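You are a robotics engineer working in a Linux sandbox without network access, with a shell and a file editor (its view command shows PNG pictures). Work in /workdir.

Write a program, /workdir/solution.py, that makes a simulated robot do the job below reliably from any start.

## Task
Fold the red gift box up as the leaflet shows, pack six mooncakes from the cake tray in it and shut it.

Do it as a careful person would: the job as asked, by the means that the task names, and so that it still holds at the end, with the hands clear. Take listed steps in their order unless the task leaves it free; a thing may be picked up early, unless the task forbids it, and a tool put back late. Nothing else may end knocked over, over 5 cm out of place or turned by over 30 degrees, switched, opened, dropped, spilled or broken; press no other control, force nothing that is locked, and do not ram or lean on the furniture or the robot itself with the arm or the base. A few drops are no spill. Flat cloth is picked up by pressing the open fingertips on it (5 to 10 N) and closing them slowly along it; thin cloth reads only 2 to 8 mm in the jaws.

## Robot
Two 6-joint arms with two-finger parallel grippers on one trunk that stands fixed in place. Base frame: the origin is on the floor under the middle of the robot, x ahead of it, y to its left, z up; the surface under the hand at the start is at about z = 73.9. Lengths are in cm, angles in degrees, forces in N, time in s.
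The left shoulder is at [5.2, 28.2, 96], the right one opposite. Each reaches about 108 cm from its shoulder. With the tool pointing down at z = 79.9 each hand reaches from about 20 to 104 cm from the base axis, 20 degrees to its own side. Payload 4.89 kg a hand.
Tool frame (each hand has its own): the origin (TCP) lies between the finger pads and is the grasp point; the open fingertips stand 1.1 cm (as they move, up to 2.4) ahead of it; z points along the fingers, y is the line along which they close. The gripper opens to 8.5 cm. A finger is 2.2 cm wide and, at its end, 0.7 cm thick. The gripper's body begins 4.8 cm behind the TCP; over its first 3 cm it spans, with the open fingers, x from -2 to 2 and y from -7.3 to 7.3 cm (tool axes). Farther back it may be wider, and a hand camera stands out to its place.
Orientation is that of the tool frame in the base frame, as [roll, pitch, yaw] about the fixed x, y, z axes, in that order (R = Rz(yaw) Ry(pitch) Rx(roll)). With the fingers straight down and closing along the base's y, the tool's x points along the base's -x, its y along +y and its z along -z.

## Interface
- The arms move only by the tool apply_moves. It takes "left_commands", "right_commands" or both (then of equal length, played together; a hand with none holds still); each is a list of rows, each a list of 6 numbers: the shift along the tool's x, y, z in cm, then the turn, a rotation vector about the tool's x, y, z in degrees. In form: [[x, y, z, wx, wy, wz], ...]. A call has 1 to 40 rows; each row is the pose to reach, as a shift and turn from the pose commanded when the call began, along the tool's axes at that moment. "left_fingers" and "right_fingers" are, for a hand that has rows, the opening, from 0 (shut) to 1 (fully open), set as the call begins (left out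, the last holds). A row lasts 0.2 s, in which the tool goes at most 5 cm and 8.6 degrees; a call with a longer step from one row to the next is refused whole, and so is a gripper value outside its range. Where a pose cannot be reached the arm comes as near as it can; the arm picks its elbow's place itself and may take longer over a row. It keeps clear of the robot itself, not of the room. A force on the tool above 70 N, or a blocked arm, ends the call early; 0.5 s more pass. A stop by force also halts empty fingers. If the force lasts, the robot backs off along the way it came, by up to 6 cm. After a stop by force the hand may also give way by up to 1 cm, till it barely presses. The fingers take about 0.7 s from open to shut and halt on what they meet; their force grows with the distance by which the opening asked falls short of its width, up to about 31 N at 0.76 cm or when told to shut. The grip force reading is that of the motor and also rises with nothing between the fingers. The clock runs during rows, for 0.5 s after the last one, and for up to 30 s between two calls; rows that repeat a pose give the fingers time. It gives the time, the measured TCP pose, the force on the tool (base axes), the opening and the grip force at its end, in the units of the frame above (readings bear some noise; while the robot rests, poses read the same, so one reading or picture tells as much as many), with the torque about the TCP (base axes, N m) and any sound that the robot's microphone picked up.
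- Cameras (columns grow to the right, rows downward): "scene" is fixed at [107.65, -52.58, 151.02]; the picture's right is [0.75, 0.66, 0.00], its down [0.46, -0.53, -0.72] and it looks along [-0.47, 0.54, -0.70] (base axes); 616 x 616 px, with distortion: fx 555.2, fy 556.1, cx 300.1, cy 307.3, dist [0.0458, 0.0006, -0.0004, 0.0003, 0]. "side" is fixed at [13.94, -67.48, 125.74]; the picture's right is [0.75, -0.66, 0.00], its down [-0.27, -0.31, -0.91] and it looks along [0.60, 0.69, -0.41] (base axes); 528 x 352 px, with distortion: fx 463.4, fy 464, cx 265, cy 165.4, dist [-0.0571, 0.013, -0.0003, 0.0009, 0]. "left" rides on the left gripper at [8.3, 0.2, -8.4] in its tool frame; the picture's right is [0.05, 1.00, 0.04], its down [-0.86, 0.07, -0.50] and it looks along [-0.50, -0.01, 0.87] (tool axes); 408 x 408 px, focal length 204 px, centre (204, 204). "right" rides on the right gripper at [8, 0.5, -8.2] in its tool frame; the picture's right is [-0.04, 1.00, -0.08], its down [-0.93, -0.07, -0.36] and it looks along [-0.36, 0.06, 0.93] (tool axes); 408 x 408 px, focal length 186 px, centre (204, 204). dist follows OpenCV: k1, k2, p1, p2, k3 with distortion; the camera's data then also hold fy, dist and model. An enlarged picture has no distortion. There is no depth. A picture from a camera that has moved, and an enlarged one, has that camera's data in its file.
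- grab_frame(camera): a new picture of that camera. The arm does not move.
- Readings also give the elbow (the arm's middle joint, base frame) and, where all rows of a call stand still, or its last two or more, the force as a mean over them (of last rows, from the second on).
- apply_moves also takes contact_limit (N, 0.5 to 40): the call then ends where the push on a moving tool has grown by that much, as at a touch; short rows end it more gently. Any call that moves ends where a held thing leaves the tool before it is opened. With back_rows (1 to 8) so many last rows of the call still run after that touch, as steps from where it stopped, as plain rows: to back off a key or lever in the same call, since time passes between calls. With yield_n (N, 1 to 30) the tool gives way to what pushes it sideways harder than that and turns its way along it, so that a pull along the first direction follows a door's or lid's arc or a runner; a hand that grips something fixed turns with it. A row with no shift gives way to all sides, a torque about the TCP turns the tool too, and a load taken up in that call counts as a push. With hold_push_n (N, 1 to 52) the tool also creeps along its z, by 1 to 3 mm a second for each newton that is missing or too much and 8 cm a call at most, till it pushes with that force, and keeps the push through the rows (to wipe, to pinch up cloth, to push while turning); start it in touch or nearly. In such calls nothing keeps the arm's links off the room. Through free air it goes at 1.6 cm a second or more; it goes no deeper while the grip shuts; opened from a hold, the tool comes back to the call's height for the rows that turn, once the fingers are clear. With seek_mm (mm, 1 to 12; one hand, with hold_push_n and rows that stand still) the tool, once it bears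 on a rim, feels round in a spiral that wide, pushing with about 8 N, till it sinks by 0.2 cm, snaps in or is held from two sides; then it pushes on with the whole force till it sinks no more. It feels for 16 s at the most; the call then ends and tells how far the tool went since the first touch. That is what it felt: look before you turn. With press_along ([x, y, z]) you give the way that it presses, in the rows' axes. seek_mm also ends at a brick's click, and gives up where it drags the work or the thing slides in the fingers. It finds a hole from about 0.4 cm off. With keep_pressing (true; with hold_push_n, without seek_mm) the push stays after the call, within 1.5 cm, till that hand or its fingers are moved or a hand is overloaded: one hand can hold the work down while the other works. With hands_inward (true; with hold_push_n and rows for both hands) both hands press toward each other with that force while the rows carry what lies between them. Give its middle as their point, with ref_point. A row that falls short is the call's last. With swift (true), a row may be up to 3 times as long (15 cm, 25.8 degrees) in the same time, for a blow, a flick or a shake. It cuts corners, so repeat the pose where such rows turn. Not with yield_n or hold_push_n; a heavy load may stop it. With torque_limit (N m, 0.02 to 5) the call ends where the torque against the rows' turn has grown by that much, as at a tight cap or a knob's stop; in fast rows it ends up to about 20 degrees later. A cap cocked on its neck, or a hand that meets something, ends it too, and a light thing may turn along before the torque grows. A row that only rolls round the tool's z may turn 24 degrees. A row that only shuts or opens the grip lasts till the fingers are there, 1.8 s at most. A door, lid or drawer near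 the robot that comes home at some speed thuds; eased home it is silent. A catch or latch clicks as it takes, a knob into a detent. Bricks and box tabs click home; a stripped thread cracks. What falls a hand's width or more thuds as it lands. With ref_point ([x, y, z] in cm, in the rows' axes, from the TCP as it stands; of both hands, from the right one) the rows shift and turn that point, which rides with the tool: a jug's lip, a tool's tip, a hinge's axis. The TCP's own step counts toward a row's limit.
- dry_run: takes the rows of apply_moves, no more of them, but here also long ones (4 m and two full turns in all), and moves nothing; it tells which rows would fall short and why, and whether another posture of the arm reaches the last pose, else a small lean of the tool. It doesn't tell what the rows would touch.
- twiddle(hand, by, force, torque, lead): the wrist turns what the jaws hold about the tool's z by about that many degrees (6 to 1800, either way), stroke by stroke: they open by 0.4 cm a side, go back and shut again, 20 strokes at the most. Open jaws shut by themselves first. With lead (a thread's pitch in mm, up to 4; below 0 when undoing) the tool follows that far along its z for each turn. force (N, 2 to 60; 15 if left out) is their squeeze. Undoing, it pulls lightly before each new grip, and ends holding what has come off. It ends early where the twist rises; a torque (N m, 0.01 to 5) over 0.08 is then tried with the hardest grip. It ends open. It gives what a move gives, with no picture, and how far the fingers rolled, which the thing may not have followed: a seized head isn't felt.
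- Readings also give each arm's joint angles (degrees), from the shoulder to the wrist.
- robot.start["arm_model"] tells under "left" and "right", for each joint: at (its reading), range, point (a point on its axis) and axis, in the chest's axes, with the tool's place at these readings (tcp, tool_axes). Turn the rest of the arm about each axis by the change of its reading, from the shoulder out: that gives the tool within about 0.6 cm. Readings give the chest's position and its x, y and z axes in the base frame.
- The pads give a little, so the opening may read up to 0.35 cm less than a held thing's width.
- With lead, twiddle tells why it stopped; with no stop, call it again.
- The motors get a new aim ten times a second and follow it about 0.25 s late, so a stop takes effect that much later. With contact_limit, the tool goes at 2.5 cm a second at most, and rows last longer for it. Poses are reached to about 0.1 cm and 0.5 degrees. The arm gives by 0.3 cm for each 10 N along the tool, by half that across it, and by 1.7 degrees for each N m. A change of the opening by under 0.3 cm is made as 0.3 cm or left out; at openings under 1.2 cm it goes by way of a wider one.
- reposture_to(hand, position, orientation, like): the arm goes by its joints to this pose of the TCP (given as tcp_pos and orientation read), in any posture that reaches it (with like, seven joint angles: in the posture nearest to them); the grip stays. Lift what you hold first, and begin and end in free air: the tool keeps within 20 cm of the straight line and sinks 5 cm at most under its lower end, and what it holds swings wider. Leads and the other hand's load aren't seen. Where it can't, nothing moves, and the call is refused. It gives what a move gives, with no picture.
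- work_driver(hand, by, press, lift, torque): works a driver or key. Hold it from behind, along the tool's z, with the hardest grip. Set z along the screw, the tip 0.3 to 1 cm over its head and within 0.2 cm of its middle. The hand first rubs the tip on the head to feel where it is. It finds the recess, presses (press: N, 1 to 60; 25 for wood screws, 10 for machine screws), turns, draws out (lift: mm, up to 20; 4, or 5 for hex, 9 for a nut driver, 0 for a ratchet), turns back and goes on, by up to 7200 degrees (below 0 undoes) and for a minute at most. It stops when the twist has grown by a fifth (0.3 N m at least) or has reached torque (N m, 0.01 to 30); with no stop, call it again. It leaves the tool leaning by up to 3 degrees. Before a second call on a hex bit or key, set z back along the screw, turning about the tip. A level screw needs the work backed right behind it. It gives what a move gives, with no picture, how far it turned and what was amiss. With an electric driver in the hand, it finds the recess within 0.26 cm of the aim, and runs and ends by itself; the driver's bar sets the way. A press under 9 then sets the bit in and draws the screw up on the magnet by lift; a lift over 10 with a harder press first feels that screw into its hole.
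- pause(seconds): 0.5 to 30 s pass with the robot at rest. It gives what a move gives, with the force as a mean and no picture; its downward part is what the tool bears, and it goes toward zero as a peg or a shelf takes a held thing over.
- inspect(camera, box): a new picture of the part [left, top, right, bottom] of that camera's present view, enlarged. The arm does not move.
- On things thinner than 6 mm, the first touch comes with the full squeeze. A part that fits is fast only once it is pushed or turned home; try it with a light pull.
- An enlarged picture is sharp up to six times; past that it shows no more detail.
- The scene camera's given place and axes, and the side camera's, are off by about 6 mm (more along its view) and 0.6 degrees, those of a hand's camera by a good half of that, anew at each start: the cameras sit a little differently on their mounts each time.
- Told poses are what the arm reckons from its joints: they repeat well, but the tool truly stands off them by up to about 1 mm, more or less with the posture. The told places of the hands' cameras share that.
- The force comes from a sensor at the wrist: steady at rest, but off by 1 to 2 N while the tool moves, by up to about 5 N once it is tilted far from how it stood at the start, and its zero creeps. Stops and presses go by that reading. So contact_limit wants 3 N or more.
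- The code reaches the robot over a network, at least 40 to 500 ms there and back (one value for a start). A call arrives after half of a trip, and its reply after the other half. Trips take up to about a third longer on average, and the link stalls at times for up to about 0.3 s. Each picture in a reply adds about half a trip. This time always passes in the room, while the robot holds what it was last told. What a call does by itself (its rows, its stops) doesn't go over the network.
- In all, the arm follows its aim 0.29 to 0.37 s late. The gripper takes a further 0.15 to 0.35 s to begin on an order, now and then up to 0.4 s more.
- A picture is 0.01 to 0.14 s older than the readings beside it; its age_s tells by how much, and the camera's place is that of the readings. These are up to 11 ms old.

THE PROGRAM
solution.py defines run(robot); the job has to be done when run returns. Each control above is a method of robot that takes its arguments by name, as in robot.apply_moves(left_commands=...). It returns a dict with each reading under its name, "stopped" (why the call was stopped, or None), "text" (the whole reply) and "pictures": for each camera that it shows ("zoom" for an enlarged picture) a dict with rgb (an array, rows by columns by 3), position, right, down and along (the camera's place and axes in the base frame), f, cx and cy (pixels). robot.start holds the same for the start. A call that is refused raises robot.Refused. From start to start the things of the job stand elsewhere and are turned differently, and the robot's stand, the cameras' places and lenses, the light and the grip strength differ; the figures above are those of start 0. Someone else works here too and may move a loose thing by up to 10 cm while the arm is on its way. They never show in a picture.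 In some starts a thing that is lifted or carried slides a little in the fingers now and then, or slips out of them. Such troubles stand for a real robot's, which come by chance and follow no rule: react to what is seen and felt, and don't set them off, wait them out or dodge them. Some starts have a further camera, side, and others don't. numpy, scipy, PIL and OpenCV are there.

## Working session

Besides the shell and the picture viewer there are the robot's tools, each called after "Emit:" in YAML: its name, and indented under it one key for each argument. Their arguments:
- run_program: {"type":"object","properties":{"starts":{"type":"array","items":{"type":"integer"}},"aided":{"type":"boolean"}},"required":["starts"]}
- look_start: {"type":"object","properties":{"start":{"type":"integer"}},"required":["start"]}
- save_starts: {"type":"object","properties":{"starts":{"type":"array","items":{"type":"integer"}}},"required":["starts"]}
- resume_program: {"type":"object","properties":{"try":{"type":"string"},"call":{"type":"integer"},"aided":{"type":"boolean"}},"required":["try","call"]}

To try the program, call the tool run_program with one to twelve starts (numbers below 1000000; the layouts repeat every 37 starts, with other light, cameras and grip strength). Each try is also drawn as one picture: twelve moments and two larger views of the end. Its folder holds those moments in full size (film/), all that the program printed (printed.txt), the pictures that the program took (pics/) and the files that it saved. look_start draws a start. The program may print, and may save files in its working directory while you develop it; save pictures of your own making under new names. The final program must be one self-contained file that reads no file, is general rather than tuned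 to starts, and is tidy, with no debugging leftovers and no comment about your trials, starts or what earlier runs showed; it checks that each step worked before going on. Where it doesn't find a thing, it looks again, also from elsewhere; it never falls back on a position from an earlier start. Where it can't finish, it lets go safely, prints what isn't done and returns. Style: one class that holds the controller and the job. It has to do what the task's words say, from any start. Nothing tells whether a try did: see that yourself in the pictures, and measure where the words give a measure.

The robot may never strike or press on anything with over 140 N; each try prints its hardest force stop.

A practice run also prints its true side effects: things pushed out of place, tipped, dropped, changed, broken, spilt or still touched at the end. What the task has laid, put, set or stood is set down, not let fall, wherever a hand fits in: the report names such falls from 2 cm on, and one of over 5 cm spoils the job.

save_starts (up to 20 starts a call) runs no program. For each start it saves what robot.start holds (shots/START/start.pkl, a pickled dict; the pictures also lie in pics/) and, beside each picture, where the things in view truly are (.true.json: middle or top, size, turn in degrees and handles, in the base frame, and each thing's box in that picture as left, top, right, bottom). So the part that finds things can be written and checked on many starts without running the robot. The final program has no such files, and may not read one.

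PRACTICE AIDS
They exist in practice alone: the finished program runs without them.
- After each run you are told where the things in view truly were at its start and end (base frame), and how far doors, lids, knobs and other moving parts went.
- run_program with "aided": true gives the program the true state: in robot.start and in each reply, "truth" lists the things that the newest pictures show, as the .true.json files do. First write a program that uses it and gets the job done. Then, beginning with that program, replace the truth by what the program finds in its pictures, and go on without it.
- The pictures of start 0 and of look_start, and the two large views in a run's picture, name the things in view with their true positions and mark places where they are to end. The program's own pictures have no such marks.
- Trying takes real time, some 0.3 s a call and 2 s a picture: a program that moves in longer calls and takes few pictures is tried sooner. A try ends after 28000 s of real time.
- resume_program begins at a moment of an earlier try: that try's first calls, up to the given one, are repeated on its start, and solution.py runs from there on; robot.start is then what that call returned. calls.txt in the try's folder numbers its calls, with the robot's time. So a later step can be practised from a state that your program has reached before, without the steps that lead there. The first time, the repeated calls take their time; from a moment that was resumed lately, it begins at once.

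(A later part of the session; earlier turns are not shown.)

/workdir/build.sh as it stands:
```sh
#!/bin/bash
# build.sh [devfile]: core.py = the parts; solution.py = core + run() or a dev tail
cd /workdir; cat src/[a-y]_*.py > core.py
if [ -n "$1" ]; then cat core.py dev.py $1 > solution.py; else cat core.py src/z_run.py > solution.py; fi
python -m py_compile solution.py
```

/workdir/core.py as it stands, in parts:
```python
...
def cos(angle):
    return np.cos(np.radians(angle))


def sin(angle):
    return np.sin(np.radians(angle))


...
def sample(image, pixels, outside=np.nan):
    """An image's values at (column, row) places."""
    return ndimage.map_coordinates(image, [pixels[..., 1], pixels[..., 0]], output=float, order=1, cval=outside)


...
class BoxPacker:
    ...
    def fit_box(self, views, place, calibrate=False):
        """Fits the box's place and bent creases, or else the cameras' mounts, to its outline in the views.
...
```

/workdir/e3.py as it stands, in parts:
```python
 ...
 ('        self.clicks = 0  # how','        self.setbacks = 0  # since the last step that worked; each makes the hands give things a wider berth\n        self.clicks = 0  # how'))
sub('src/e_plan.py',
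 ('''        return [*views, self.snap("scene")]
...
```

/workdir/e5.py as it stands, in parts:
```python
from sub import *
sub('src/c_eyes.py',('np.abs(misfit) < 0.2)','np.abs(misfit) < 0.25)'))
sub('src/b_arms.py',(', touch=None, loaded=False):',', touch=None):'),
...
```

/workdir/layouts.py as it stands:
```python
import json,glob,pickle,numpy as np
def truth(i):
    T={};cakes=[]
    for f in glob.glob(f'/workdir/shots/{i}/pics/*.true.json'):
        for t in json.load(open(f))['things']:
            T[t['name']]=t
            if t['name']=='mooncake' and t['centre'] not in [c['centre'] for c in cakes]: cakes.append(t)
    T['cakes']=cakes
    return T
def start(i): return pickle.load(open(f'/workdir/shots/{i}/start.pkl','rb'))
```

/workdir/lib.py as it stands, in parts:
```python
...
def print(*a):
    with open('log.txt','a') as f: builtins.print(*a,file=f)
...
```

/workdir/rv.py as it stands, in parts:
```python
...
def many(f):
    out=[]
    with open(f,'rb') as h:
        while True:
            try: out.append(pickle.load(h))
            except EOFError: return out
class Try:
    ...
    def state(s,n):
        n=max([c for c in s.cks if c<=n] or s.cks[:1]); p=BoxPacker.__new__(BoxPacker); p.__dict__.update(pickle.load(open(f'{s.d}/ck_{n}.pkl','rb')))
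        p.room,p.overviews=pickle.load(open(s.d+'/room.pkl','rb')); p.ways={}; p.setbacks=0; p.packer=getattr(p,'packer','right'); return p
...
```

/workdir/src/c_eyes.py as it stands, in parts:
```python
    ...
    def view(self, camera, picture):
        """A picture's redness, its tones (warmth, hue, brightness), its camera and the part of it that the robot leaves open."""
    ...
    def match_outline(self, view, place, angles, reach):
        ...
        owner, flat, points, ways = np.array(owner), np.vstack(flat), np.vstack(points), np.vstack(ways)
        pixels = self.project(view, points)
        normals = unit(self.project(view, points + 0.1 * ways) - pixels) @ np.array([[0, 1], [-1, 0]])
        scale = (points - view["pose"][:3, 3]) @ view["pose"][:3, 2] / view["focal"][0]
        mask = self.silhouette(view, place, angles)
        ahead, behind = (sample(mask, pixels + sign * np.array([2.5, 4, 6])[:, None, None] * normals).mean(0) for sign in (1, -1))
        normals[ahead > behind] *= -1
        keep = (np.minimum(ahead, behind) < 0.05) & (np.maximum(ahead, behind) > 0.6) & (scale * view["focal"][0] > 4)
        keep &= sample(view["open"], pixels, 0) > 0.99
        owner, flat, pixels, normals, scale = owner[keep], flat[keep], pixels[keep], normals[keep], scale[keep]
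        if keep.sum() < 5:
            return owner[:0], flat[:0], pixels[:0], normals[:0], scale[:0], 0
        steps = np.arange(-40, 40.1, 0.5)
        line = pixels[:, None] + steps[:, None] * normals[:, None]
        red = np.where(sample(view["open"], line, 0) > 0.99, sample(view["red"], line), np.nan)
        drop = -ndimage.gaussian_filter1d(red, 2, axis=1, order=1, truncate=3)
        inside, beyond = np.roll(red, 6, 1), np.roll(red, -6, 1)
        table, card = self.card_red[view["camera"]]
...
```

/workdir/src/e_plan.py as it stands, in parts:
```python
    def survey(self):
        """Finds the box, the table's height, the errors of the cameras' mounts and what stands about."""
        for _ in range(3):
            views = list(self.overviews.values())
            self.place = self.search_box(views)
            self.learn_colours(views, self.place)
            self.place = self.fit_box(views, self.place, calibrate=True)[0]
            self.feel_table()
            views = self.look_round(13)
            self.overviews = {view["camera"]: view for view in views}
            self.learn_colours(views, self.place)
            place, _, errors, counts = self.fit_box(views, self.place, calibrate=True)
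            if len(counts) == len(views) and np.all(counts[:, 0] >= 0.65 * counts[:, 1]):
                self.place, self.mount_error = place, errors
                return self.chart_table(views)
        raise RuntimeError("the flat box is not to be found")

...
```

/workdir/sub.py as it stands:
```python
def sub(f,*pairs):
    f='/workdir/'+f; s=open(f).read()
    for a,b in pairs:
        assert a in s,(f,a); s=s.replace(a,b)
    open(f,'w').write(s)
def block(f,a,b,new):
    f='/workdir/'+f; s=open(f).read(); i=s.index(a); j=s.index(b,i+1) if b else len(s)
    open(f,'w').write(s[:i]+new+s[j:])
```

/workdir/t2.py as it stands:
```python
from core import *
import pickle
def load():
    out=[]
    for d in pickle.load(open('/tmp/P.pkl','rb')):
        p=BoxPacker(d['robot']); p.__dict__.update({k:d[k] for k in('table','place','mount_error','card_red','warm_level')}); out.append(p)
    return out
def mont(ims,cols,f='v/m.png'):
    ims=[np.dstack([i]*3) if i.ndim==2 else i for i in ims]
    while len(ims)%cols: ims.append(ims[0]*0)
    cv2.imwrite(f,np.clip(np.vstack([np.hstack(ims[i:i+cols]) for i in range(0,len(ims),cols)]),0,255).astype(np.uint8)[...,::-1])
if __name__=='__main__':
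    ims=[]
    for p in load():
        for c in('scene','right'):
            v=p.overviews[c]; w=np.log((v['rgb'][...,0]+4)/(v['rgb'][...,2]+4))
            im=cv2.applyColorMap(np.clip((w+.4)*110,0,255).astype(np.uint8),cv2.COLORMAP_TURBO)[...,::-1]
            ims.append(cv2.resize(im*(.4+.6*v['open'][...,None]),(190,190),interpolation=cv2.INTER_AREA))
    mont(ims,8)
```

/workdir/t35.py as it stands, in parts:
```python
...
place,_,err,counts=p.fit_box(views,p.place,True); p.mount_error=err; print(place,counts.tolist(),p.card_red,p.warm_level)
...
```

View /workdir/v/m.png

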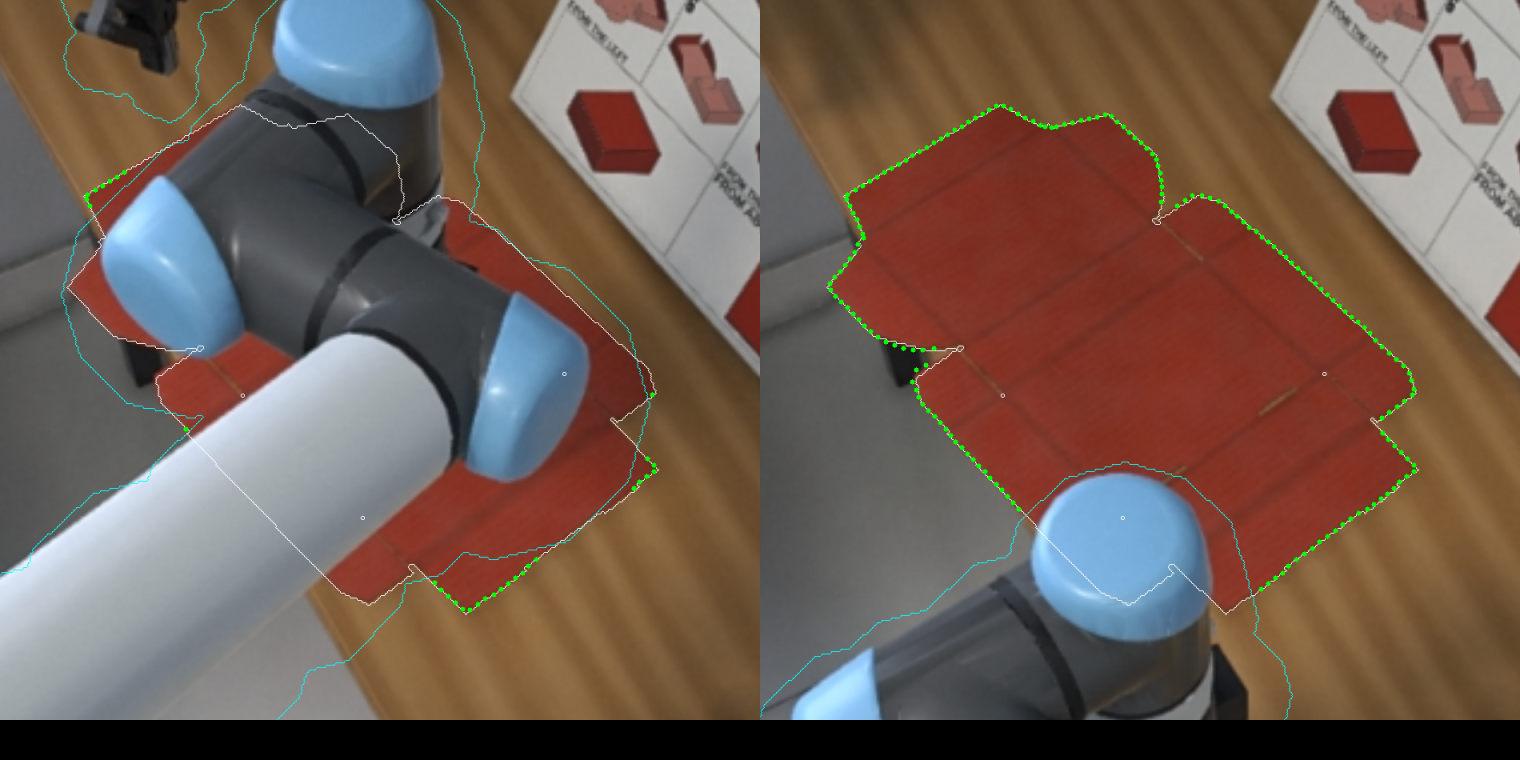

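```bash
cd /workdir && python - <<'EOF'
from sub import sub
sub('src/c_eyes.py',
 ("""        keep &= sample(view["open"], pixels, 0) > 0.99
""",
  """        keep &= sample(view["open"], pixels + np.array([-3.5, 0, 3.5])[:, None, None] * normals, 0).min(0) > 0.99
"""))
sub('src/e_plan.py',
 ("np.all(counts[:, 0] >= 0.65 * counts[:, 1])","np.all(counts[:, 0] >= 0.7 * counts[:, 1] - 10)"))
EOF
./build.sh && python t35.py; ls t*.py; cat t_looks.py 2>/dev/null | head -40; grep -l "looks.pkl" *.py
```

```text
[65.22 11.51 10.67] [[102, 102], [56, 56], [119, 119], [138, 139], [158, 158], [97, 97], [32, 32], [168, 176]] {'right': (np.float32(0.19384094), np.float32(0.484833)), 'scene': (np.float32(0.15064551), np.float32(0.41266593)), 'left': (np.float32(0.20158082), np.float32(0.4683589))} {'right': np.float32(0.36750966), 'scene': np.float32(0.37310138), 'left': np.float32(0.33478898)}
t1.py
t10.py
t11.py
t12.py
t13.py
t14.py
t15.py
t16.py
t2.py
t3.py
t35.py
t4.py
t5.py
t6.py
t7.py
t8.py
t9.py
tab.py
tab2.py
dev.py
t16.py
```

```bash
cd /workdir && cat t16.py; nproc
```

```text
from rv import *
import core
orig=BoxPacker.match_outline; R={}
def variant(d0,top):
    def mo(self,view,place,angles,reach):
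        o,f,e,n,s,k=orig(self,view,place,angles,reach)
        d=np.linalg.norm(view['pose'][:3,3]-self.box_frame(place)[:3,3])
        return o,f,e,n,s/np.clip(d/d0,1,top),k
    return mo
for run in sys.argv[1:]:
    T=Try('051_start'+run)
    for ns,place,before,bent,creases,tr in many(T.d+'/looks.pkl')[::2]:
        if 'red gift box' not in tr or creases: continue
        p=T.state(ns[0]); V=[T.view(p,n) for n in ns]; b=tr['red gift box']; p.angles=before; p.bent=bent
        for key in ((25,1),(25,1.6),(20,2)):
            BoxPacker.match_outline=variant(*key); pl,an,_,c=p.fit_box(V,place); c=c.sum(0)
            R.setdefault(key,[]).append([*(pl[:2]-b['centre'][:2]),c[0]/c[1]])
for k,r in R.items():
    r=np.array(r); e=np.hypot(r[:,0],r[:,1]); print(k,len(r),'mean',r[:,:2].mean(0),'err',np.percentile(e,[50,90,100]),'agree',np.percentile(r[:,2],[0,5,20,50]))
2
```

```bash
cd /workdir && cat > t17.py <<'EOF'
from rv import *
rng=np.random.default_rng(0); good=[]; bad=[]
for run in sys.argv[1:]:
    T=Try('051_start'+run)
    for ns,place,before,bent,creases,tr in many(T.d+'/looks.pkl')[::2]:
        if 'red gift box' not in tr or creases: continue
        p=T.state(ns[0]); V=[T.view(p,n) for n in ns]; b=tr['red gift box']; p.angles=before; p.bent=bent; true=np.array([*b['centre'][:2],b['yaw']])
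        pl,an,_,c=p.fit_box(V,place); c=c.sum(0); good.append([np.linalg.norm((pl-true)[:2]),c[0],c[0]/c[1]])
        for k in range(2):
            a=rng.uniform(0,360); d=rng.uniform(2,8)
            pl,an,_,c=p.fit_box(V,place+[d*cos(a),d*sin(a),rng.normal()*5]); c=c.sum(0); e=np.linalg.norm((pl-true)*[1,1,.3])
            if e>0.6: bad.append([e,c[0],c[0]/max(c[1],1)])
good,bad=np.array(good),np.array(bad)
print('right',len(good),'err',np.percentile(good[:,0],[50,90,100]),'n',np.percentile(good[:,1],[0,5,50]),'ratio',np.percentile(good[:,2],[0,5,20,50]))
print('wrong',len(bad),'ratio',np.percentile(bad[:,2],[50,90,99,100])); print(bad[np.argsort(-bad[:,2])[:6]])
EOF
export OMP_NUM_THREADS=1 OPENBLAS_NUM_THREADS=1; (timeout 560 python t17.py 61 66 64 63 58 > /tmp/a.txt 2>&1 &  timeout 560 python t17.py 68 42 45 59 39 > /tmp/b.txt 2>&1; wait); cat /tmp/a.txt /tmp/b.txt
```

```text
right 96 err [0.11 0.22 0.33] n [159.  227.5 319. ] ratio [0.8  0.85 0.92 0.96]
wrong 108 ratio [0.23 0.46 0.54 0.55]
[[  6.93  90.     0.55]
 [  2.06 236.     0.54]
 [  0.78 152.     0.53]
 [  6.92  94.     0.53]
 [  1.   157.     0.53]
 [  6.66  92.     0.5 ]]
right 92 err [0.13 0.24 0.46] n [147.   187.55 342.5 ] ratio [0.65 0.78 0.9  0.96]
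wrong 96 ratio [0.22 0.44 0.65 0.67]
[[  1.6  221.     0.67]
 [  1.56 222.     0.65]
 [  7.22  87.     0.59]
 [  1.83 269.     0.57]
 [  4.89 194.     0.51]
 [  3.27  63.     0.49]]
```

```bash
cd /workdir && python - <<'EOF'
import re,glob
R=[]
for f in glob.glob('runs/051_*/log.txt'):
    for l in open(f):
        if ' look ' in l or 'LOOK' in l:
            c=re.findall(r' (\d+)/(\d+)(?= )',l)[:3]; a=sum(int(x) for x,_ in c); b=sum(int(x) for _,x in c)
            R.append((a/b,f[5:16],l.strip()[:190]))
for r in sorted(R)[:12]: print(round(r[0],2),*r[1:])
EOF
```

```text
0.55 051_start39 LOOK FAILED 437 [73.07 17.35  8.38] err [ 0.17 -0.25  0.38] 105/192 128/222 1/12 bw=26 f=54/48
0.55 051_start39 LOOK FAILED 437 [73.07 17.35  8.38] err [ 0.17 -0.25  0.38] 105/192 128/222 1/12 bw=26 f=54/48
0.59 051_start42 LOOK FAILED 584 [75.88 14.55  6.33] err [-0.02 -0.25  0.33] 57/116 73/115 143/233 bw=28/29 f=68
0.59 051_start42 LOOK FAILED 584 [75.88 14.55  6.33] err [-0.02 -0.25  0.33] 57/116 73/115 143/233 bw=28/29 f=68
0.6 051_start39 LOOK FAILED 289 [72.97 17.5   8.46] err [ 0.07 -0.1   0.46] 106/177 41/62 1/8 bw=29/28 f=50
0.6 051_start39 LOOK FAILED 289 [72.97 17.5   8.46] err [ 0.07 -0.1   0.46] 106/177 41/62 1/8 bw=29/28 f=50
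0.68 051_start42 look 233 [77.52 12.73 16.4 ] err [ 0.12 -0.07  0.4 ] 170/192 66/143 112/180 f=84/84
0.68 051_start42 look 384 [77.74 12.62 17.02] err [ 0.24 -0.08  1.02] 91/127 72/94 150/239 bw=29/30 f=55
0.69 051_start39 look 328 [73.06 17.46  8.41] err [ 0.16 -0.14  0.41] 127/199 71/85 4/10 bw=27/28 f=55
0.71 051_start42 look 245 [77.54 12.41 16.32] err [ 0.04 -0.29  0.32] 91/121 93/151 150/197 bw=29 f=48/48
0.72 051_start42 look 393 [76.15 14.69  6.93] err [ 0.25 -0.11  0.93] 118/146 79/100 144/228 bw=29/29 f=58
0.72 051_start64 look 181 [73.67 18.68 21.33] err [ 0.17 -0.02  0.33] 92/137 0/0 184/244
```

```bash
cd /workdir && ./build.sh && python mock.py 19 && cp solution.py final_v2.py && md5sum solution.py && tail -3 solution.py
```

```text
19 216 472 4 | 069e2c9aacd6d1e92340c376d5363fa3  solution.py

def run(robot):
    BoxPacker(robot).run()
```

Emit:
run_program:
  starts: [1034,999,1000,1002,1003,1005,1006,1010,1012,1013,1015,1016]

```text
start 1034: the program ran to its end; ended at 1005 s after 479 calls; force stops 0; side effects: none; picture: runs/054_start1034/film.png
truly, at the start (base frame, cm): red gift box middle [65.2, 11.6, 74.4], turned 11.0 degrees; mooncake middle [62.6, -34.5, 76.1], turned 122.0 degrees; red gift box inside top [65.2, 11.7, 74.5], turned 11.0 degrees; mooncake middle [70.2, -27.7, 76.1], turned -34.0 degrees; mooncake middle [68.6, -34.4, 76.1], turned 129.0 degrees; mooncake middle [64.2, -28.3, 76.1], turned 158.0 degrees; mooncake middle [76.6, -36.9, 76.1], turned 50.0 degrees; mooncake middle [77.1, -30.0, 76.1], turned -57.0 degrees; red gift box front wall middle [67.0, 1.9, 74.4], turned to -0.0 degrees (shut 90.0, open 0.0); red gift box wall top middle [67.5, -0.9, 74.4], turned to -0.0 degrees (shut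 90.0, open 0.0); red gift box inner wall middle [68.0, -3.6, 74.4], turned to -0.0 degrees (shut 90.0, open 0.0); red gift box left front ear middle [55.0, -0.4, 74.4], turned to -0.0 degrees (shut 90.0, open 0.0); red gift box left side middle [53.2, 9.3, 74.4], turned to 0.0 degrees (shut 90.0, open 0.0); red gift box right front ear middle [79.0, 4.1, 74.4], turned to -0.0 degrees (shut 90.0, open 0.0); red gift box right side middle [77.2, 13.8, 74.4], turned to 0.0 degrees (shut 90.0, open 0.0); red gift box back wall middle [63.4, 21.2, 74.4], turned to -0.0 degrees (shut 90.0, open 0.0)
truly, at the end (base frame, cm): red gift box middle [62.1, 11.6, 74.4], turned 1.0 degrees; mooncake middle [67.6, 14.3, 75.8], turned 155.0 degrees; red gift box inside top [62.1, 11.8, 74.5], turned 1.0 degrees; mooncake middle [67.5, 9.2, 75.8], turned -30.0 degrees; mooncake middle [62.1, 14.3, 75.8], turned -57.0 degrees; mooncake middle [62.4, 9.0, 75.8], turned 121.0 degrees; mooncake middle [56.6, 14.2, 75.8], turned 129.0 degrees; mooncake middle [56.7, 8.9, 75.8], turned 50.0 degrees; red gift box left back ear middle [55.2, 18.4, 77.0], turned to 92.7 degrees (shut 90.0, open 0.0); cake tray middle [69.7, -32.7, 74.8], turned -104.0 degrees; red gift box back wall middle [62.0, 19.0, 77.0], turned to 87.8 degrees (shut 90.0, open 0.0); red gift box left lid wing middle [52.9, 11.6, 78.0], turned to 92.0 degrees (shut 90.0, open 0.0); red gift box left side middle [52.5, 11.5, 77.0], turned to 89.5 degrees (shut 90.0, open 0.0); red gift box left front ear middle [55.5, 4.6, 77.0], turned to 89.6 degrees (shut 90.0, open 0.0); red gift box lid middle [62.1, 12.2, 80.0], turned to 88.8 degrees (shut 90.0, open 0.0); red gift box wall top middle [62.2, 4.6, 79.6], turned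 to 92.2 degrees (shut 90.0, open 0.0)
truly, parts that move: red gift box front wall turns from 90 (shut) to 0 (open) degrees: -0 at the start, -0 to 90.5 on the way, 89.5 at the end; red gift box wall top turns from 90 (shut) to 0 (open) degrees: -0 at the start, -0 to 99.9 on the way, 92.2 at the end; red gift box inner wall turns from 90 (shut) to 0 (open) degrees: -0 at the start, -0 to 106 on the way, 87 at the end; red gift box left front ear turns from 90 (shut) to 0 (open) degrees: -0 at the start, -48.6 to 171.4 on the way, 89.6 at the end; red gift box left side turns from 90 (shut) to 0 (open) degrees: 0 at the start, 0 to 157 on the way, 89.5 at the end; red gift box right front ear turns from 90 (shut) to 0 (open) degrees: -0 at the start, -41 to 169.6 on the way, 89.6 at the end; red gift box right side turns from 90 (shut) to 0 (open) degrees: 0 at the start, 0 to 155.1 on the way, 89.5 at the end; red gift box back wall turns from 90 (shut) to 0 (open) degrees: -0 at the start, -0.1 to 90.6 on the way, 87.8 at the end
The box is folded, packed with six mooncakes and shut.

start 999: the program ran to its end; ended at 1068 s after 514 calls; force stops 0; side effects: none; picture: runs/054_start999/film.png
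truly, at the start (base frame, cm): red gift box middle [67.4, 15.2, 74.0], turned 3.0 degrees; mooncake middle [66.9, -23.0, 75.7], turned -58.0 degrees; red gift box inside top [67.4, 15.3, 74.1], turned 3.0 degrees; mooncake middle [73.2, -24.4, 75.7], turned -155.0 degrees; mooncake middle [62.5, -12.3, 75.7], turned 74.0 degrees; mooncake middle [60.5, -21.5, 75.7], turned 23.0 degrees; mooncake middle [75.4, -16.6, 75.7], turned -60.0 degrees; mooncake middle [69.0, -15.6, 75.7], turned 54.0 degrees; red gift box back wall middle [67.0, 25.0, 74.0], turned to -0.0 degrees (shut 90.0, open 0.0); red gift box right back ear middle [79.1, 25.5, 74.0], turned to 0.0 degrees (shut 90.0, open 0.0); red gift box right side middle [79.6, 15.7, 74.0], turned to 0.0 degrees (shut 90.0, open 0.0); red gift box lid middle [66.5, 34.4, 74.0], turned to 0.0 degrees (shut 90.0, open 0.0); red gift box left back ear middle [54.8, 24.3, 74.0], turned to 0.0 degrees (shut 90.0, open 0.0); red gift box left side middle [55.2, 14.6, 74.0], turned to 0.0 degrees (shut 90.0, open 0.0); red gift box right lid wing middle [77.8, 35.3, 74.0], turned to 0.0 degrees (shut 90.0, open 0.0); red gift box front wall middle [67.9, 5.4, 74.0], turned to -0.0 degrees (shut 90.0, open 0.0)
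truly, at the end (base frame, cm): red gift box middle [63.1, 15.1, 74.0], turned 14.0 degrees; mooncake middle [67.5, 19.0, 75.5], turned 75.0 degrees; red gift box inside top [63.1, 15.2, 74.1], turned 14.0 degrees; mooncake middle [69.1, 14.0, 75.5], turned 54.0 degrees; mooncake middle [62.2, 17.7, 75.5], turned -61.0 degrees; mooncake middle [63.8, 12.7, 75.5], turned 22.0 degrees; mooncake middle [57.2, 16.2, 75.5], turned -44.0 degrees; mooncake middle [58.5, 11.3, 75.5], turned -155.0 degrees; cake tray middle [68.2, -18.3, 74.5], turned -103.0 degrees; red gift box left back ear middle [54.8, 20.1, 76.6], turned to 91.7 degrees (shut 90.0, open 0.0); red gift box back wall middle [61.3, 22.2, 76.6], turned to 87.8 degrees (shut 90.0, open 0.0); red gift box right back ear middle [68.1, 23.4, 76.6], turned to 91.7 degrees (shut 90.0, open 0.0); red gift box left lid wing middle [54.2, 13.0, 77.4], turned to 92.9 degrees (shut 90.0, open 0.0); red gift box left side middle [53.8, 12.7, 76.6], turned to 89.5 degrees (shut 90.0, open 0.0); red gift box lid middle [63.0, 15.6, 79.4], turned to 90.8 degrees (shut 90.0, open 0.0); red gift box left front ear middle [58.3, 6.7, 76.6], turned to 89.6 degrees (shut 90.0, open 0.0)
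truly, parts that move: red gift box back wall turns from 90 (shut) to 0 (open) degrees: -0 at the start, -0.1 to 90.5 on the way, 87.8 at the end; red gift box right back ear turns from 90 (shut) to 0 (open) degrees: 0 at the start, -39.8 to 170.3 on the way, 91.7 at the end; red gift box right side turns from 90 (shut) to 0 (open) degrees: 0 at the start, 0 to 154.9 on the way, 89.5 at the end; red gift box lid turns from 90 (shut) to 0 (open) degrees: 0 at the start, -0.2 to 90.8 on the way, 90.8 at the end; red gift box left back ear turns from 90 (shut) to 0 (open) degrees: 0 at the start, -46.8 to 170.2 on the way, 91.7 at the end; red gift box left side turns from 90 (shut) to 0 (open) degrees: 0 at the start, 0 to 156.6 on the way, 89.5 at the end; red gift box right lid wing turns from 90 (shut) to 0 (open) degrees: 0 at the start, 0 to 172 on the way, 92 at the end; red gift box front wall turns from 90 (shut) to 0 (open) degrees: -0 at the start, -0 to 90.5 on the way, 89.5 at the end
The box is folded, packed with six mooncakes and shut.

start 1000: the program ran to its end; ended at 948 s after 481 calls; force stops 0; side effects: none; picture: runs/054_start1000/film.png
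truly, at the start (base frame, cm): red gift box middle [63.9, 12.1, 74.5], turned 30.0 degrees; mooncake middle [75.0, -33.7, 76.2], turned -1.0 degrees; red gift box inside top [63.9, 12.2, 74.6], turned 30.0 degrees; mooncake middle [73.7, -25.4, 76.2], turned 112.0 degrees; mooncake middle [73.6, -18.1, 76.2], turned -8.0 degrees; mooncake middle [69.0, -33.2, 76.2], turned -50.0 degrees; mooncake middle [67.4, -20.9, 76.2], turned 76.0 degrees; mooncake middle [66.4, -26.6, 76.2], turned 179.0 degrees; red gift box left side middle [53.4, 6.0, 74.5], turned to 0.0 degrees (shut 90.0, open 0.0); red gift box left back ear middle [48.5, 14.4, 74.5], turned to 0.0 degrees (shut 90.0, open 0.0); red gift box left front ear middle [58.4, -2.6, 74.5], turned to -0.0 degrees (shut 90.0, open 0.0); red gift box back wall middle [59.0, 20.6, 74.5], turned to -0.0 degrees (shut 90.0, open 0.0); cake tray middle [71.2, -26.6, 74.9], turned 10.0 degrees; red gift box front wall middle [68.9, 3.7, 74.5], turned to -0.0 degrees (shut 90.0, open 0.0); red gift box wall top middle [70.3, 1.2, 74.5], turned to -0.0 degrees (shut 90.0, open 0.0); red gift box left lid wing middle [44.3, 23.4, 74.5], turned to 0.0 degrees (shut 90.0, open 0.0)
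truly, at the end (base frame, cm): red gift box middle [64.4, 11.7, 74.5], turned 18.0 degrees; mooncake middle [68.9, 15.8, 76.0], turned -6.0 degrees; red gift box inside top [64.3, 11.8, 74.6], turned 18.0 degrees; mooncake middle [70.4, 10.6, 76.0], turned 108.0 degrees; mooncake middle [63.6, 14.2, 76.0], turned -179.0 degrees; mooncake middle [65.4, 8.9, 76.0], turned 115.0 degrees; mooncake middle [58.4, 12.5, 76.0], turned -33.0 degrees; mooncake middle [60.1, 7.3, 76.0], turned 2.0 degrees; red gift box left back ear middle [55.7, 16.0, 77.1], turned to 92.9 degrees (shut 90.0, open 0.0); cake tray middle [71.2, -26.6, 74.9], turned 10.0 degrees; red gift box back wall middle [62.1, 18.6, 77.1], turned to 87.9 degrees (shut 90.0, open 0.0); red gift box left front ear middle [60.2, 2.9, 77.1], turned to 89.6 degrees (shut 90.0, open 0.0); red gift box right back ear middle [68.7, 20.3, 77.1], turned to 92.9 degrees (shut 90.0, open 0.0); red gift box left lid wing middle [55.6, 8.9, 78.0], turned to 91.7 degrees (shut 90.0, open 0.0); red gift box lid middle [64.2, 12.2, 80.0], turned to 89.5 degrees (shut 90.0, open 0.0); red gift box left side middle [55.2, 8.6, 77.1], turned to 89.1 degrees (shut 90.0, open 0.0)
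truly, parts that move: red gift box left side turns from 90 (shut) to 0 (open) degrees: 0 at the start, 0 to 155.8 on the way, 89.1 at the end; red gift box left back ear turns from 90 (shut) to 0 (open) degrees: 0 at the start, -43.6 to 171.8 on the way, 92.9 at the end; red gift box left front ear turns from 90 (shut) to 0 (open) degrees: -0 at the start, -43.7 to 171.5 on the way, 89.6 at the end; red gift box back wall turns from 90 (shut) to 0 (open) degrees: -0 at the start, -0.3 to 90.6 on the way, 87.9 at the end; red gift box front wall turns from 90 (shut) to 0 (open) degrees: -0 at the start, -0 to 90.5 on the way, 89.5 at the end; red gift box wall top turns from 90 (shut) to 0 (open) degrees: -0 at the start, -0 to 88.6 on the way, 85.4 at the end; red gift box left lid wing turns from 90 (shut) to 0 (open) degrees: 0 at the start, 0 to 172 on the way, 91.7 at the end; red gift box right side turns from 90 (shut) to 0 (open) degrees: -0 at the start, -0 to 155.6 on the way, 89.1 at the end
The box is folded, packed with six mooncakes and shut.

start 1002: the program ran to its end; ended at 846 s after 487 calls; force stops 0; side effects: none; picture: runs/054_start1002/film.png
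truly, at the start (base frame, cm): red gift box middle [84.3, 23.2, 73.4], turned 21.0 degrees; mooncake middle [88.7, -12.9, 75.0], turned -16.0 degrees; red gift box inside top [84.3, 23.3, 73.5], turned 21.0 degrees; mooncake middle [91.7, -25.5, 75.0], turned -56.0 degrees; mooncake middle [86.8, -20.2, 75.0], turned 34.0 degrees; mooncake middle [94.5, -17.8, 75.0], turned 100.0 degrees; mooncake middle [99.2, -21.8, 75.0], turned -143.0 degrees; mooncake middle [82.7, -15.5, 75.0], turned 11.0 degrees; red gift box left back ear middle [69.5, 28.0, 73.4], turned to 0.0 degrees (shut 90.0, open 0.0); red gift box left side middle [72.9, 18.9, 73.4], turned to 0.0 degrees (shut 90.0, open 0.0); red gift box left lid wing middle [66.9, 37.6, 73.4], turned to 0.0 degrees (shut 90.0, open 0.0); red gift box left front ear middle [76.5, 9.6, 73.4], turned to -0.0 degrees (shut 90.0, open 0.0); red gift box back wall middle [80.9, 32.4, 73.4], turned to -0.0 degrees (shut 90.0, open 0.0); red gift box lid middle [77.5, 41.2, 73.4], turned to 0.0 degrees (shut 90.0, open 0.0); red gift box front wall middle [87.8, 14.0, 73.4], turned to -0.0 degrees (shut 90.0, open 0.0); red gift box wall top middle [88.8, 11.3, 73.4], turned to -0.0 degrees (shut 90.0, open 0.0)
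truly, at the end (base frame, cm): red gift box middle [75.1, 9.0, 73.4], turned 6.0 degrees; mooncake middle [80.4, 12.2, 74.8], turned -62.0 degrees; red gift box inside top [75.1, 9.1, 73.5], turned 6.0 degrees; mooncake middle [81.0, 6.8, 74.8], turned 106.0 degrees; mooncake middle [75.0, 11.6, 74.8], turned 17.0 degrees; mooncake middle [75.7, 6.3, 74.8], turned -11.0 degrees; mooncake middle [69.6, 10.9, 74.8], turned 39.0 degrees; mooncake middle [70.4, 5.5, 74.8], turned -52.0 degrees; red gift box left back ear middle [67.6, 15.1, 76.0], turned to 91.9 degrees (shut 90.0, open 0.0); red gift box left front ear middle [69.2, 1.3, 76.0], turned to 89.6 degrees (shut 90.0, open 0.0); red gift box back wall middle [74.4, 16.3, 76.0], turned to 87.8 degrees (shut 90.0, open 0.0); red gift box left lid wing middle [66.0, 8.2, 76.9], turned to 90.9 degrees (shut 90.0, open 0.0); red gift box left side middle [65.6, 8.0, 76.0], turned to 89.4 degrees (shut 90.0, open 0.0); red gift box wall top middle [75.8, 2.0, 78.6], turned to 91.4 degrees (shut 90.0, open 0.0); red gift box front wall middle [75.9, 1.8, 76.0], turned to 89.5 degrees (shut 90.0, open 0.0); red gift box lid flap middle [75.8, 2.6, 76.9], turned to 89.5 degrees (shut 90.0, open 0.0)
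truly, parts that move: red gift box left back ear turns from 90 (shut) to 0 (open) degrees: 0 at the start, -49.1 to 171 on the way, 91.9 at the end; red gift box left side turns from 90 (shut) to 0 (open) degrees: 0 at the start, 0 to 157.2 on the way, 89.4 at the end; red gift box left lid wing turns from 90 (shut) to 0 (open) degrees: 0 at the start, -0.1 to 172 on the way, 90.9 at the end; red gift box left front ear turns from 90 (shut) to 0 (open) degrees: -0 at the start, -49.1 to 169.1 on the way, 89.6 at the end; red gift box back wall turns from 90 (shut) to 0 (open) degrees: -0 at the start, -0.1 to 90.5 on the way, 87.8 at the end; red gift box lid turns from 90 (shut) to 0 (open) degrees: 0 at the start, -0.2 to 90.1 on the way, 90.1 at the end; red gift box front wall turns from 90 (shut) to 0 (open) degrees: -0 at the start, -0 to 90.5 on the way, 89.5 at the end; red gift box wall top turns from 90 (shut) to 0 (open) degrees: -0 at the start, -0 to 94.8 on the way, 91.4 at the end
The box is folded, packed with six mooncakes and shut.

start 1003: the program ran to its end; ended at 888 s after 457 calls; force stops 0; side effects: none; picture: runs/054_start1003/film.png
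truly, at the start (base frame, cm): red gift box middle [76.4, 10.6, 74.0], turned -7.0 degrees; mooncake middle [78.3, -30.7, 75.4], turned 107.0 degrees; red gift box inside top [76.4, 10.7, 74.1], turned -7.0 degrees; mooncake middle [74.8, -20.7, 75.4], turned -78.0 degrees; mooncake middle [65.6, -37.3, 75.4], turned -170.0 degrees; mooncake middle [63.6, -29.1, 75.4], turned -137.0 degrees; mooncake middle [72.1, -31.8, 75.4], turned -68.0 degrees; mooncake middle [69.3, -26.6, 75.4], turned -62.0 degrees; red gift box left side middle [64.3, 12.0, 74.0], turned to 0.0 degrees (shut 90.0, open 0.0); red gift box left back ear middle [65.5, 21.7, 74.0], turned to 0.0 degrees (shut 90.0, open 0.0); red gift box left front ear middle [63.2, 2.2, 74.0], turned to -0.0 degrees (shut 90.0, open 0.0); cake tray middle [70.2, -29.3, 74.3], turned 119.0 degrees; red gift box left lid wing middle [67.6, 31.4, 74.0], turned to 0.0 degrees (shut 90.0, open 0.0); red gift box back wall middle [77.6, 20.3, 74.0], turned to -0.0 degrees (shut 90.0, open 0.0); red gift box front wall middle [75.3, 0.8, 74.0], turned to -0.0 degrees (shut 90.0, open 0.0); red gift box wall top middle [74.9, -2.0, 74.0], turned to -0.0 degrees (shut 90.0, open 0.0)
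truly, at the end (base frame, cm): red gift box middle [73.8, 12.1, 74.0], turned 3.0 degrees; mooncake middle [79.2, 15.1, 75.3], turned -75.0 degrees; red gift box inside top [73.8, 12.2, 74.1], turned 3.0 degrees; mooncake middle [79.5, 9.8, 75.3], turned -74.0 degrees; mooncake middle [73.8, 14.8, 75.3], turned -134.0 degrees; mooncake middle [74.2, 9.4, 75.3], turned 111.0 degrees; mooncake middle [68.5, 14.6, 75.3], turned -65.0 degrees; mooncake middle [68.6, 9.0, 75.3], turned -167.0 degrees; cake tray middle [70.2, -29.3, 74.3], turned 119.0 degrees; red gift box left back ear middle [66.6, 18.6, 76.6], turned to 91.8 degrees (shut 90.0, open 0.0); red gift box back wall middle [73.4, 19.4, 76.6], turned to 87.7 degrees (shut 90.0, open 0.0); red gift box left lid wing middle [64.7, 11.7, 77.6], turned to 91.7 degrees (shut 90.0, open 0.0); red gift box left side middle [64.2, 11.5, 76.6], turned to 89.4 degrees (shut 90.0, open 0.0); red gift box left front ear middle [67.5, 4.7, 76.6], turned to 89.6 degrees (shut 90.0, open 0.0); red gift box lid middle [73.8, 12.6, 79.5], turned to 89.0 degrees (shut 90.0, open 0.0); red gift box right back ear middle [80.3, 19.3, 76.6], turned to 91.8 degrees (shut 90.0, open 0.0)
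truly, parts that move: red gift box left side turns from 90 (shut) to 0 (open) degrees: 0 at the start, 0 to 156 on the way, 89.4 at the end; red gift box left back ear turns from 90 (shut) to 0 (open) degrees: 0 at the start, -44.2 to 172 on the way, 91.8 at the end; red gift box left front ear turns from 90 (shut) to 0 (open) degrees: -0 at the start, -44.3 to 169.4 on the way, 89.6 at the end; red gift box left lid wing turns from 90 (shut) to 0 (open) degrees: 0 at the start, 0 to 172 on the way, 91.7 at the end; red gift box back wall turns from 90 (shut) to 0 (open) degrees: -0 at the start, -0.1 to 90.5 on the way, 87.7 at the end; red gift box front wall turns from 90 (shut) to 0 (open) degrees: -0 at the start, -0 to 90.5 on the way, 89.5 at the end; red gift box wall top turns from 90 (shut) to 0 (open) degrees: -0 at the start, -0 to 99.7 on the way, 90.6 at the end; red gift box right side turns from 90 (shut) to 0 (open) degrees: 0 at the start, 0 to 154.5 on the way, 89.4 at the end
The box is folded, packed with six mooncakes and shut.

start 1005: the program ran to its end; ended at 952 s after 473 calls; force stops 0; side effects: none; picture: runs/054_start1005/film.png
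truly, at the start (base frame, cm): red gift box middle [79.2, 1.7, 75.0], turned -28.0 degrees; mooncake middle [81.4, -42.6, 76.6], turned 15.0 degrees; red gift box inside top [79.3, 1.8, 75.1], turned -28.0 degrees; mooncake middle [65.7, -36.9, 76.6], turned 160.0 degrees; mooncake middle [80.4, -36.2, 76.6], turned 141.0 degrees; mooncake middle [72.7, -36.1, 76.6], turned 99.0 degrees; mooncake middle [65.0, -43.6, 76.6], turned 46.0 degrees; mooncake middle [72.2, -44.0, 76.6], turned 128.0 degrees; red gift box left front ear middle [63.8, -1.3, 75.0], turned to -0.0 degrees (shut 90.0, open 0.0); red gift box left side middle [68.5, 7.5, 75.0], turned to 0.0 degrees (shut 90.0, open 0.0); red gift box wall top middle [73.3, -9.5, 75.0], turned to -0.0 degrees (shut 90.0, open 0.0); red gift box inner wall middle [71.9, -11.9, 75.0], turned to -0.0 degrees (shut 90.0, open 0.0); red gift box front wall middle [74.6, -7.0, 75.0], turned to -0.0 degrees (shut 90.0, open 0.0); red gift box left back ear middle [73.1, 16.0, 75.0], turned to 0.0 degrees (shut 90.0, open 0.0); red gift box back wall middle [83.9, 10.3, 75.0], turned to -0.0 degrees (shut 90.0, open 0.0); cake tray middle [74.1, -40.7, 75.4], turned 90.0 degrees
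truly, at the end (base frame, cm): red gift box middle [72.9, -4.7, 75.0], turned -9.0 degrees; mooncake middle [78.8, -2.9, 76.4], turned 106.0 degrees; red gift box inside top [72.9, -4.6, 75.1], turned -9.0 degrees; mooncake middle [78.0, -8.2, 76.4], turned 147.0 degrees; mooncake middle [73.5, -2.1, 76.4], turned 167.0 degrees; mooncake middle [72.7, -7.5, 76.4], turned 21.0 degrees; mooncake middle [68.0, -1.3, 76.4], turned 135.0 degrees; mooncake middle [67.2, -6.6, 76.4], turned 51.0 degrees; cake tray middle [74.1, -40.8, 75.4], turned 90.0 degrees; red gift box left back ear middle [67.2, 3.2, 77.6], turned to 91.7 degrees (shut 90.0, open 0.0); red gift box left front ear middle [65.2, -10.6, 77.6], turned to 89.6 degrees (shut 90.0, open 0.0); red gift box wall top middle [71.8, -11.6, 80.2], turned to 91.8 degrees (shut 90.0, open 0.0); red gift box front wall middle [71.8, -11.8, 77.6], turned to 89.5 degrees (shut 90.0, open 0.0); red gift box lid flap middle [71.9, -11.0, 78.4], turned to 89.1 degrees (shut 90.0, open 0.0); red gift box inner wall middle [71.8, -11.3, 77.6], turned to 87.4 degrees (shut 90.0, open 0.0); red gift box left lid wing middle [63.8, -3.1, 78.4], turned to 91.8 degrees (shut 90.0, open 0.0)
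truly, parts that move: red gift box left front ear turns from 90 (shut) to 0 (open) degrees: -0 at the start, -46.1 to 171 on the way, 89.6 at the end; red gift box left side turns from 90 (shut) to 0 (open) degrees: 0 at the start, 0 to 156.4 on the way, 89.5 at the end; red gift box wall top turns from 90 (shut) to 0 (open) degrees: -0 at the start, -0 to 102.1 on the way, 91.8 at the end; red gift box inner wall turns from 90 (shut) to 0 (open) degrees: -0 at the start, -0 to 106.9 on the way, 87.4 at the end; red gift box front wall turns from 90 (shut) to 0 (open) degrees: -0 at the start, -0 to 90.5 on the way, 89.5 at the end; red gift box left back ear turns from 90 (shut) to 0 (open) degrees: 0 at the start, -46 to 171.3 on the way, 91.7 at the end; red gift box back wall turns from 90 (shut) to 0 (open) degrees: -0 at the start, -0.5 to 90.5 on the way, 87.8 at the end; red gift box right side turns from 90 (shut) to 0 (open) degrees: 0 at the start, 0 to 154.3 on the way, 89.5 at the end
The box is folded, packed with six mooncakes and shut.

start 1006: the program ran to its end; ended at 1040 s after 517 calls; force stops 0; side effects: none; picture: runs/054_start1006/film.png
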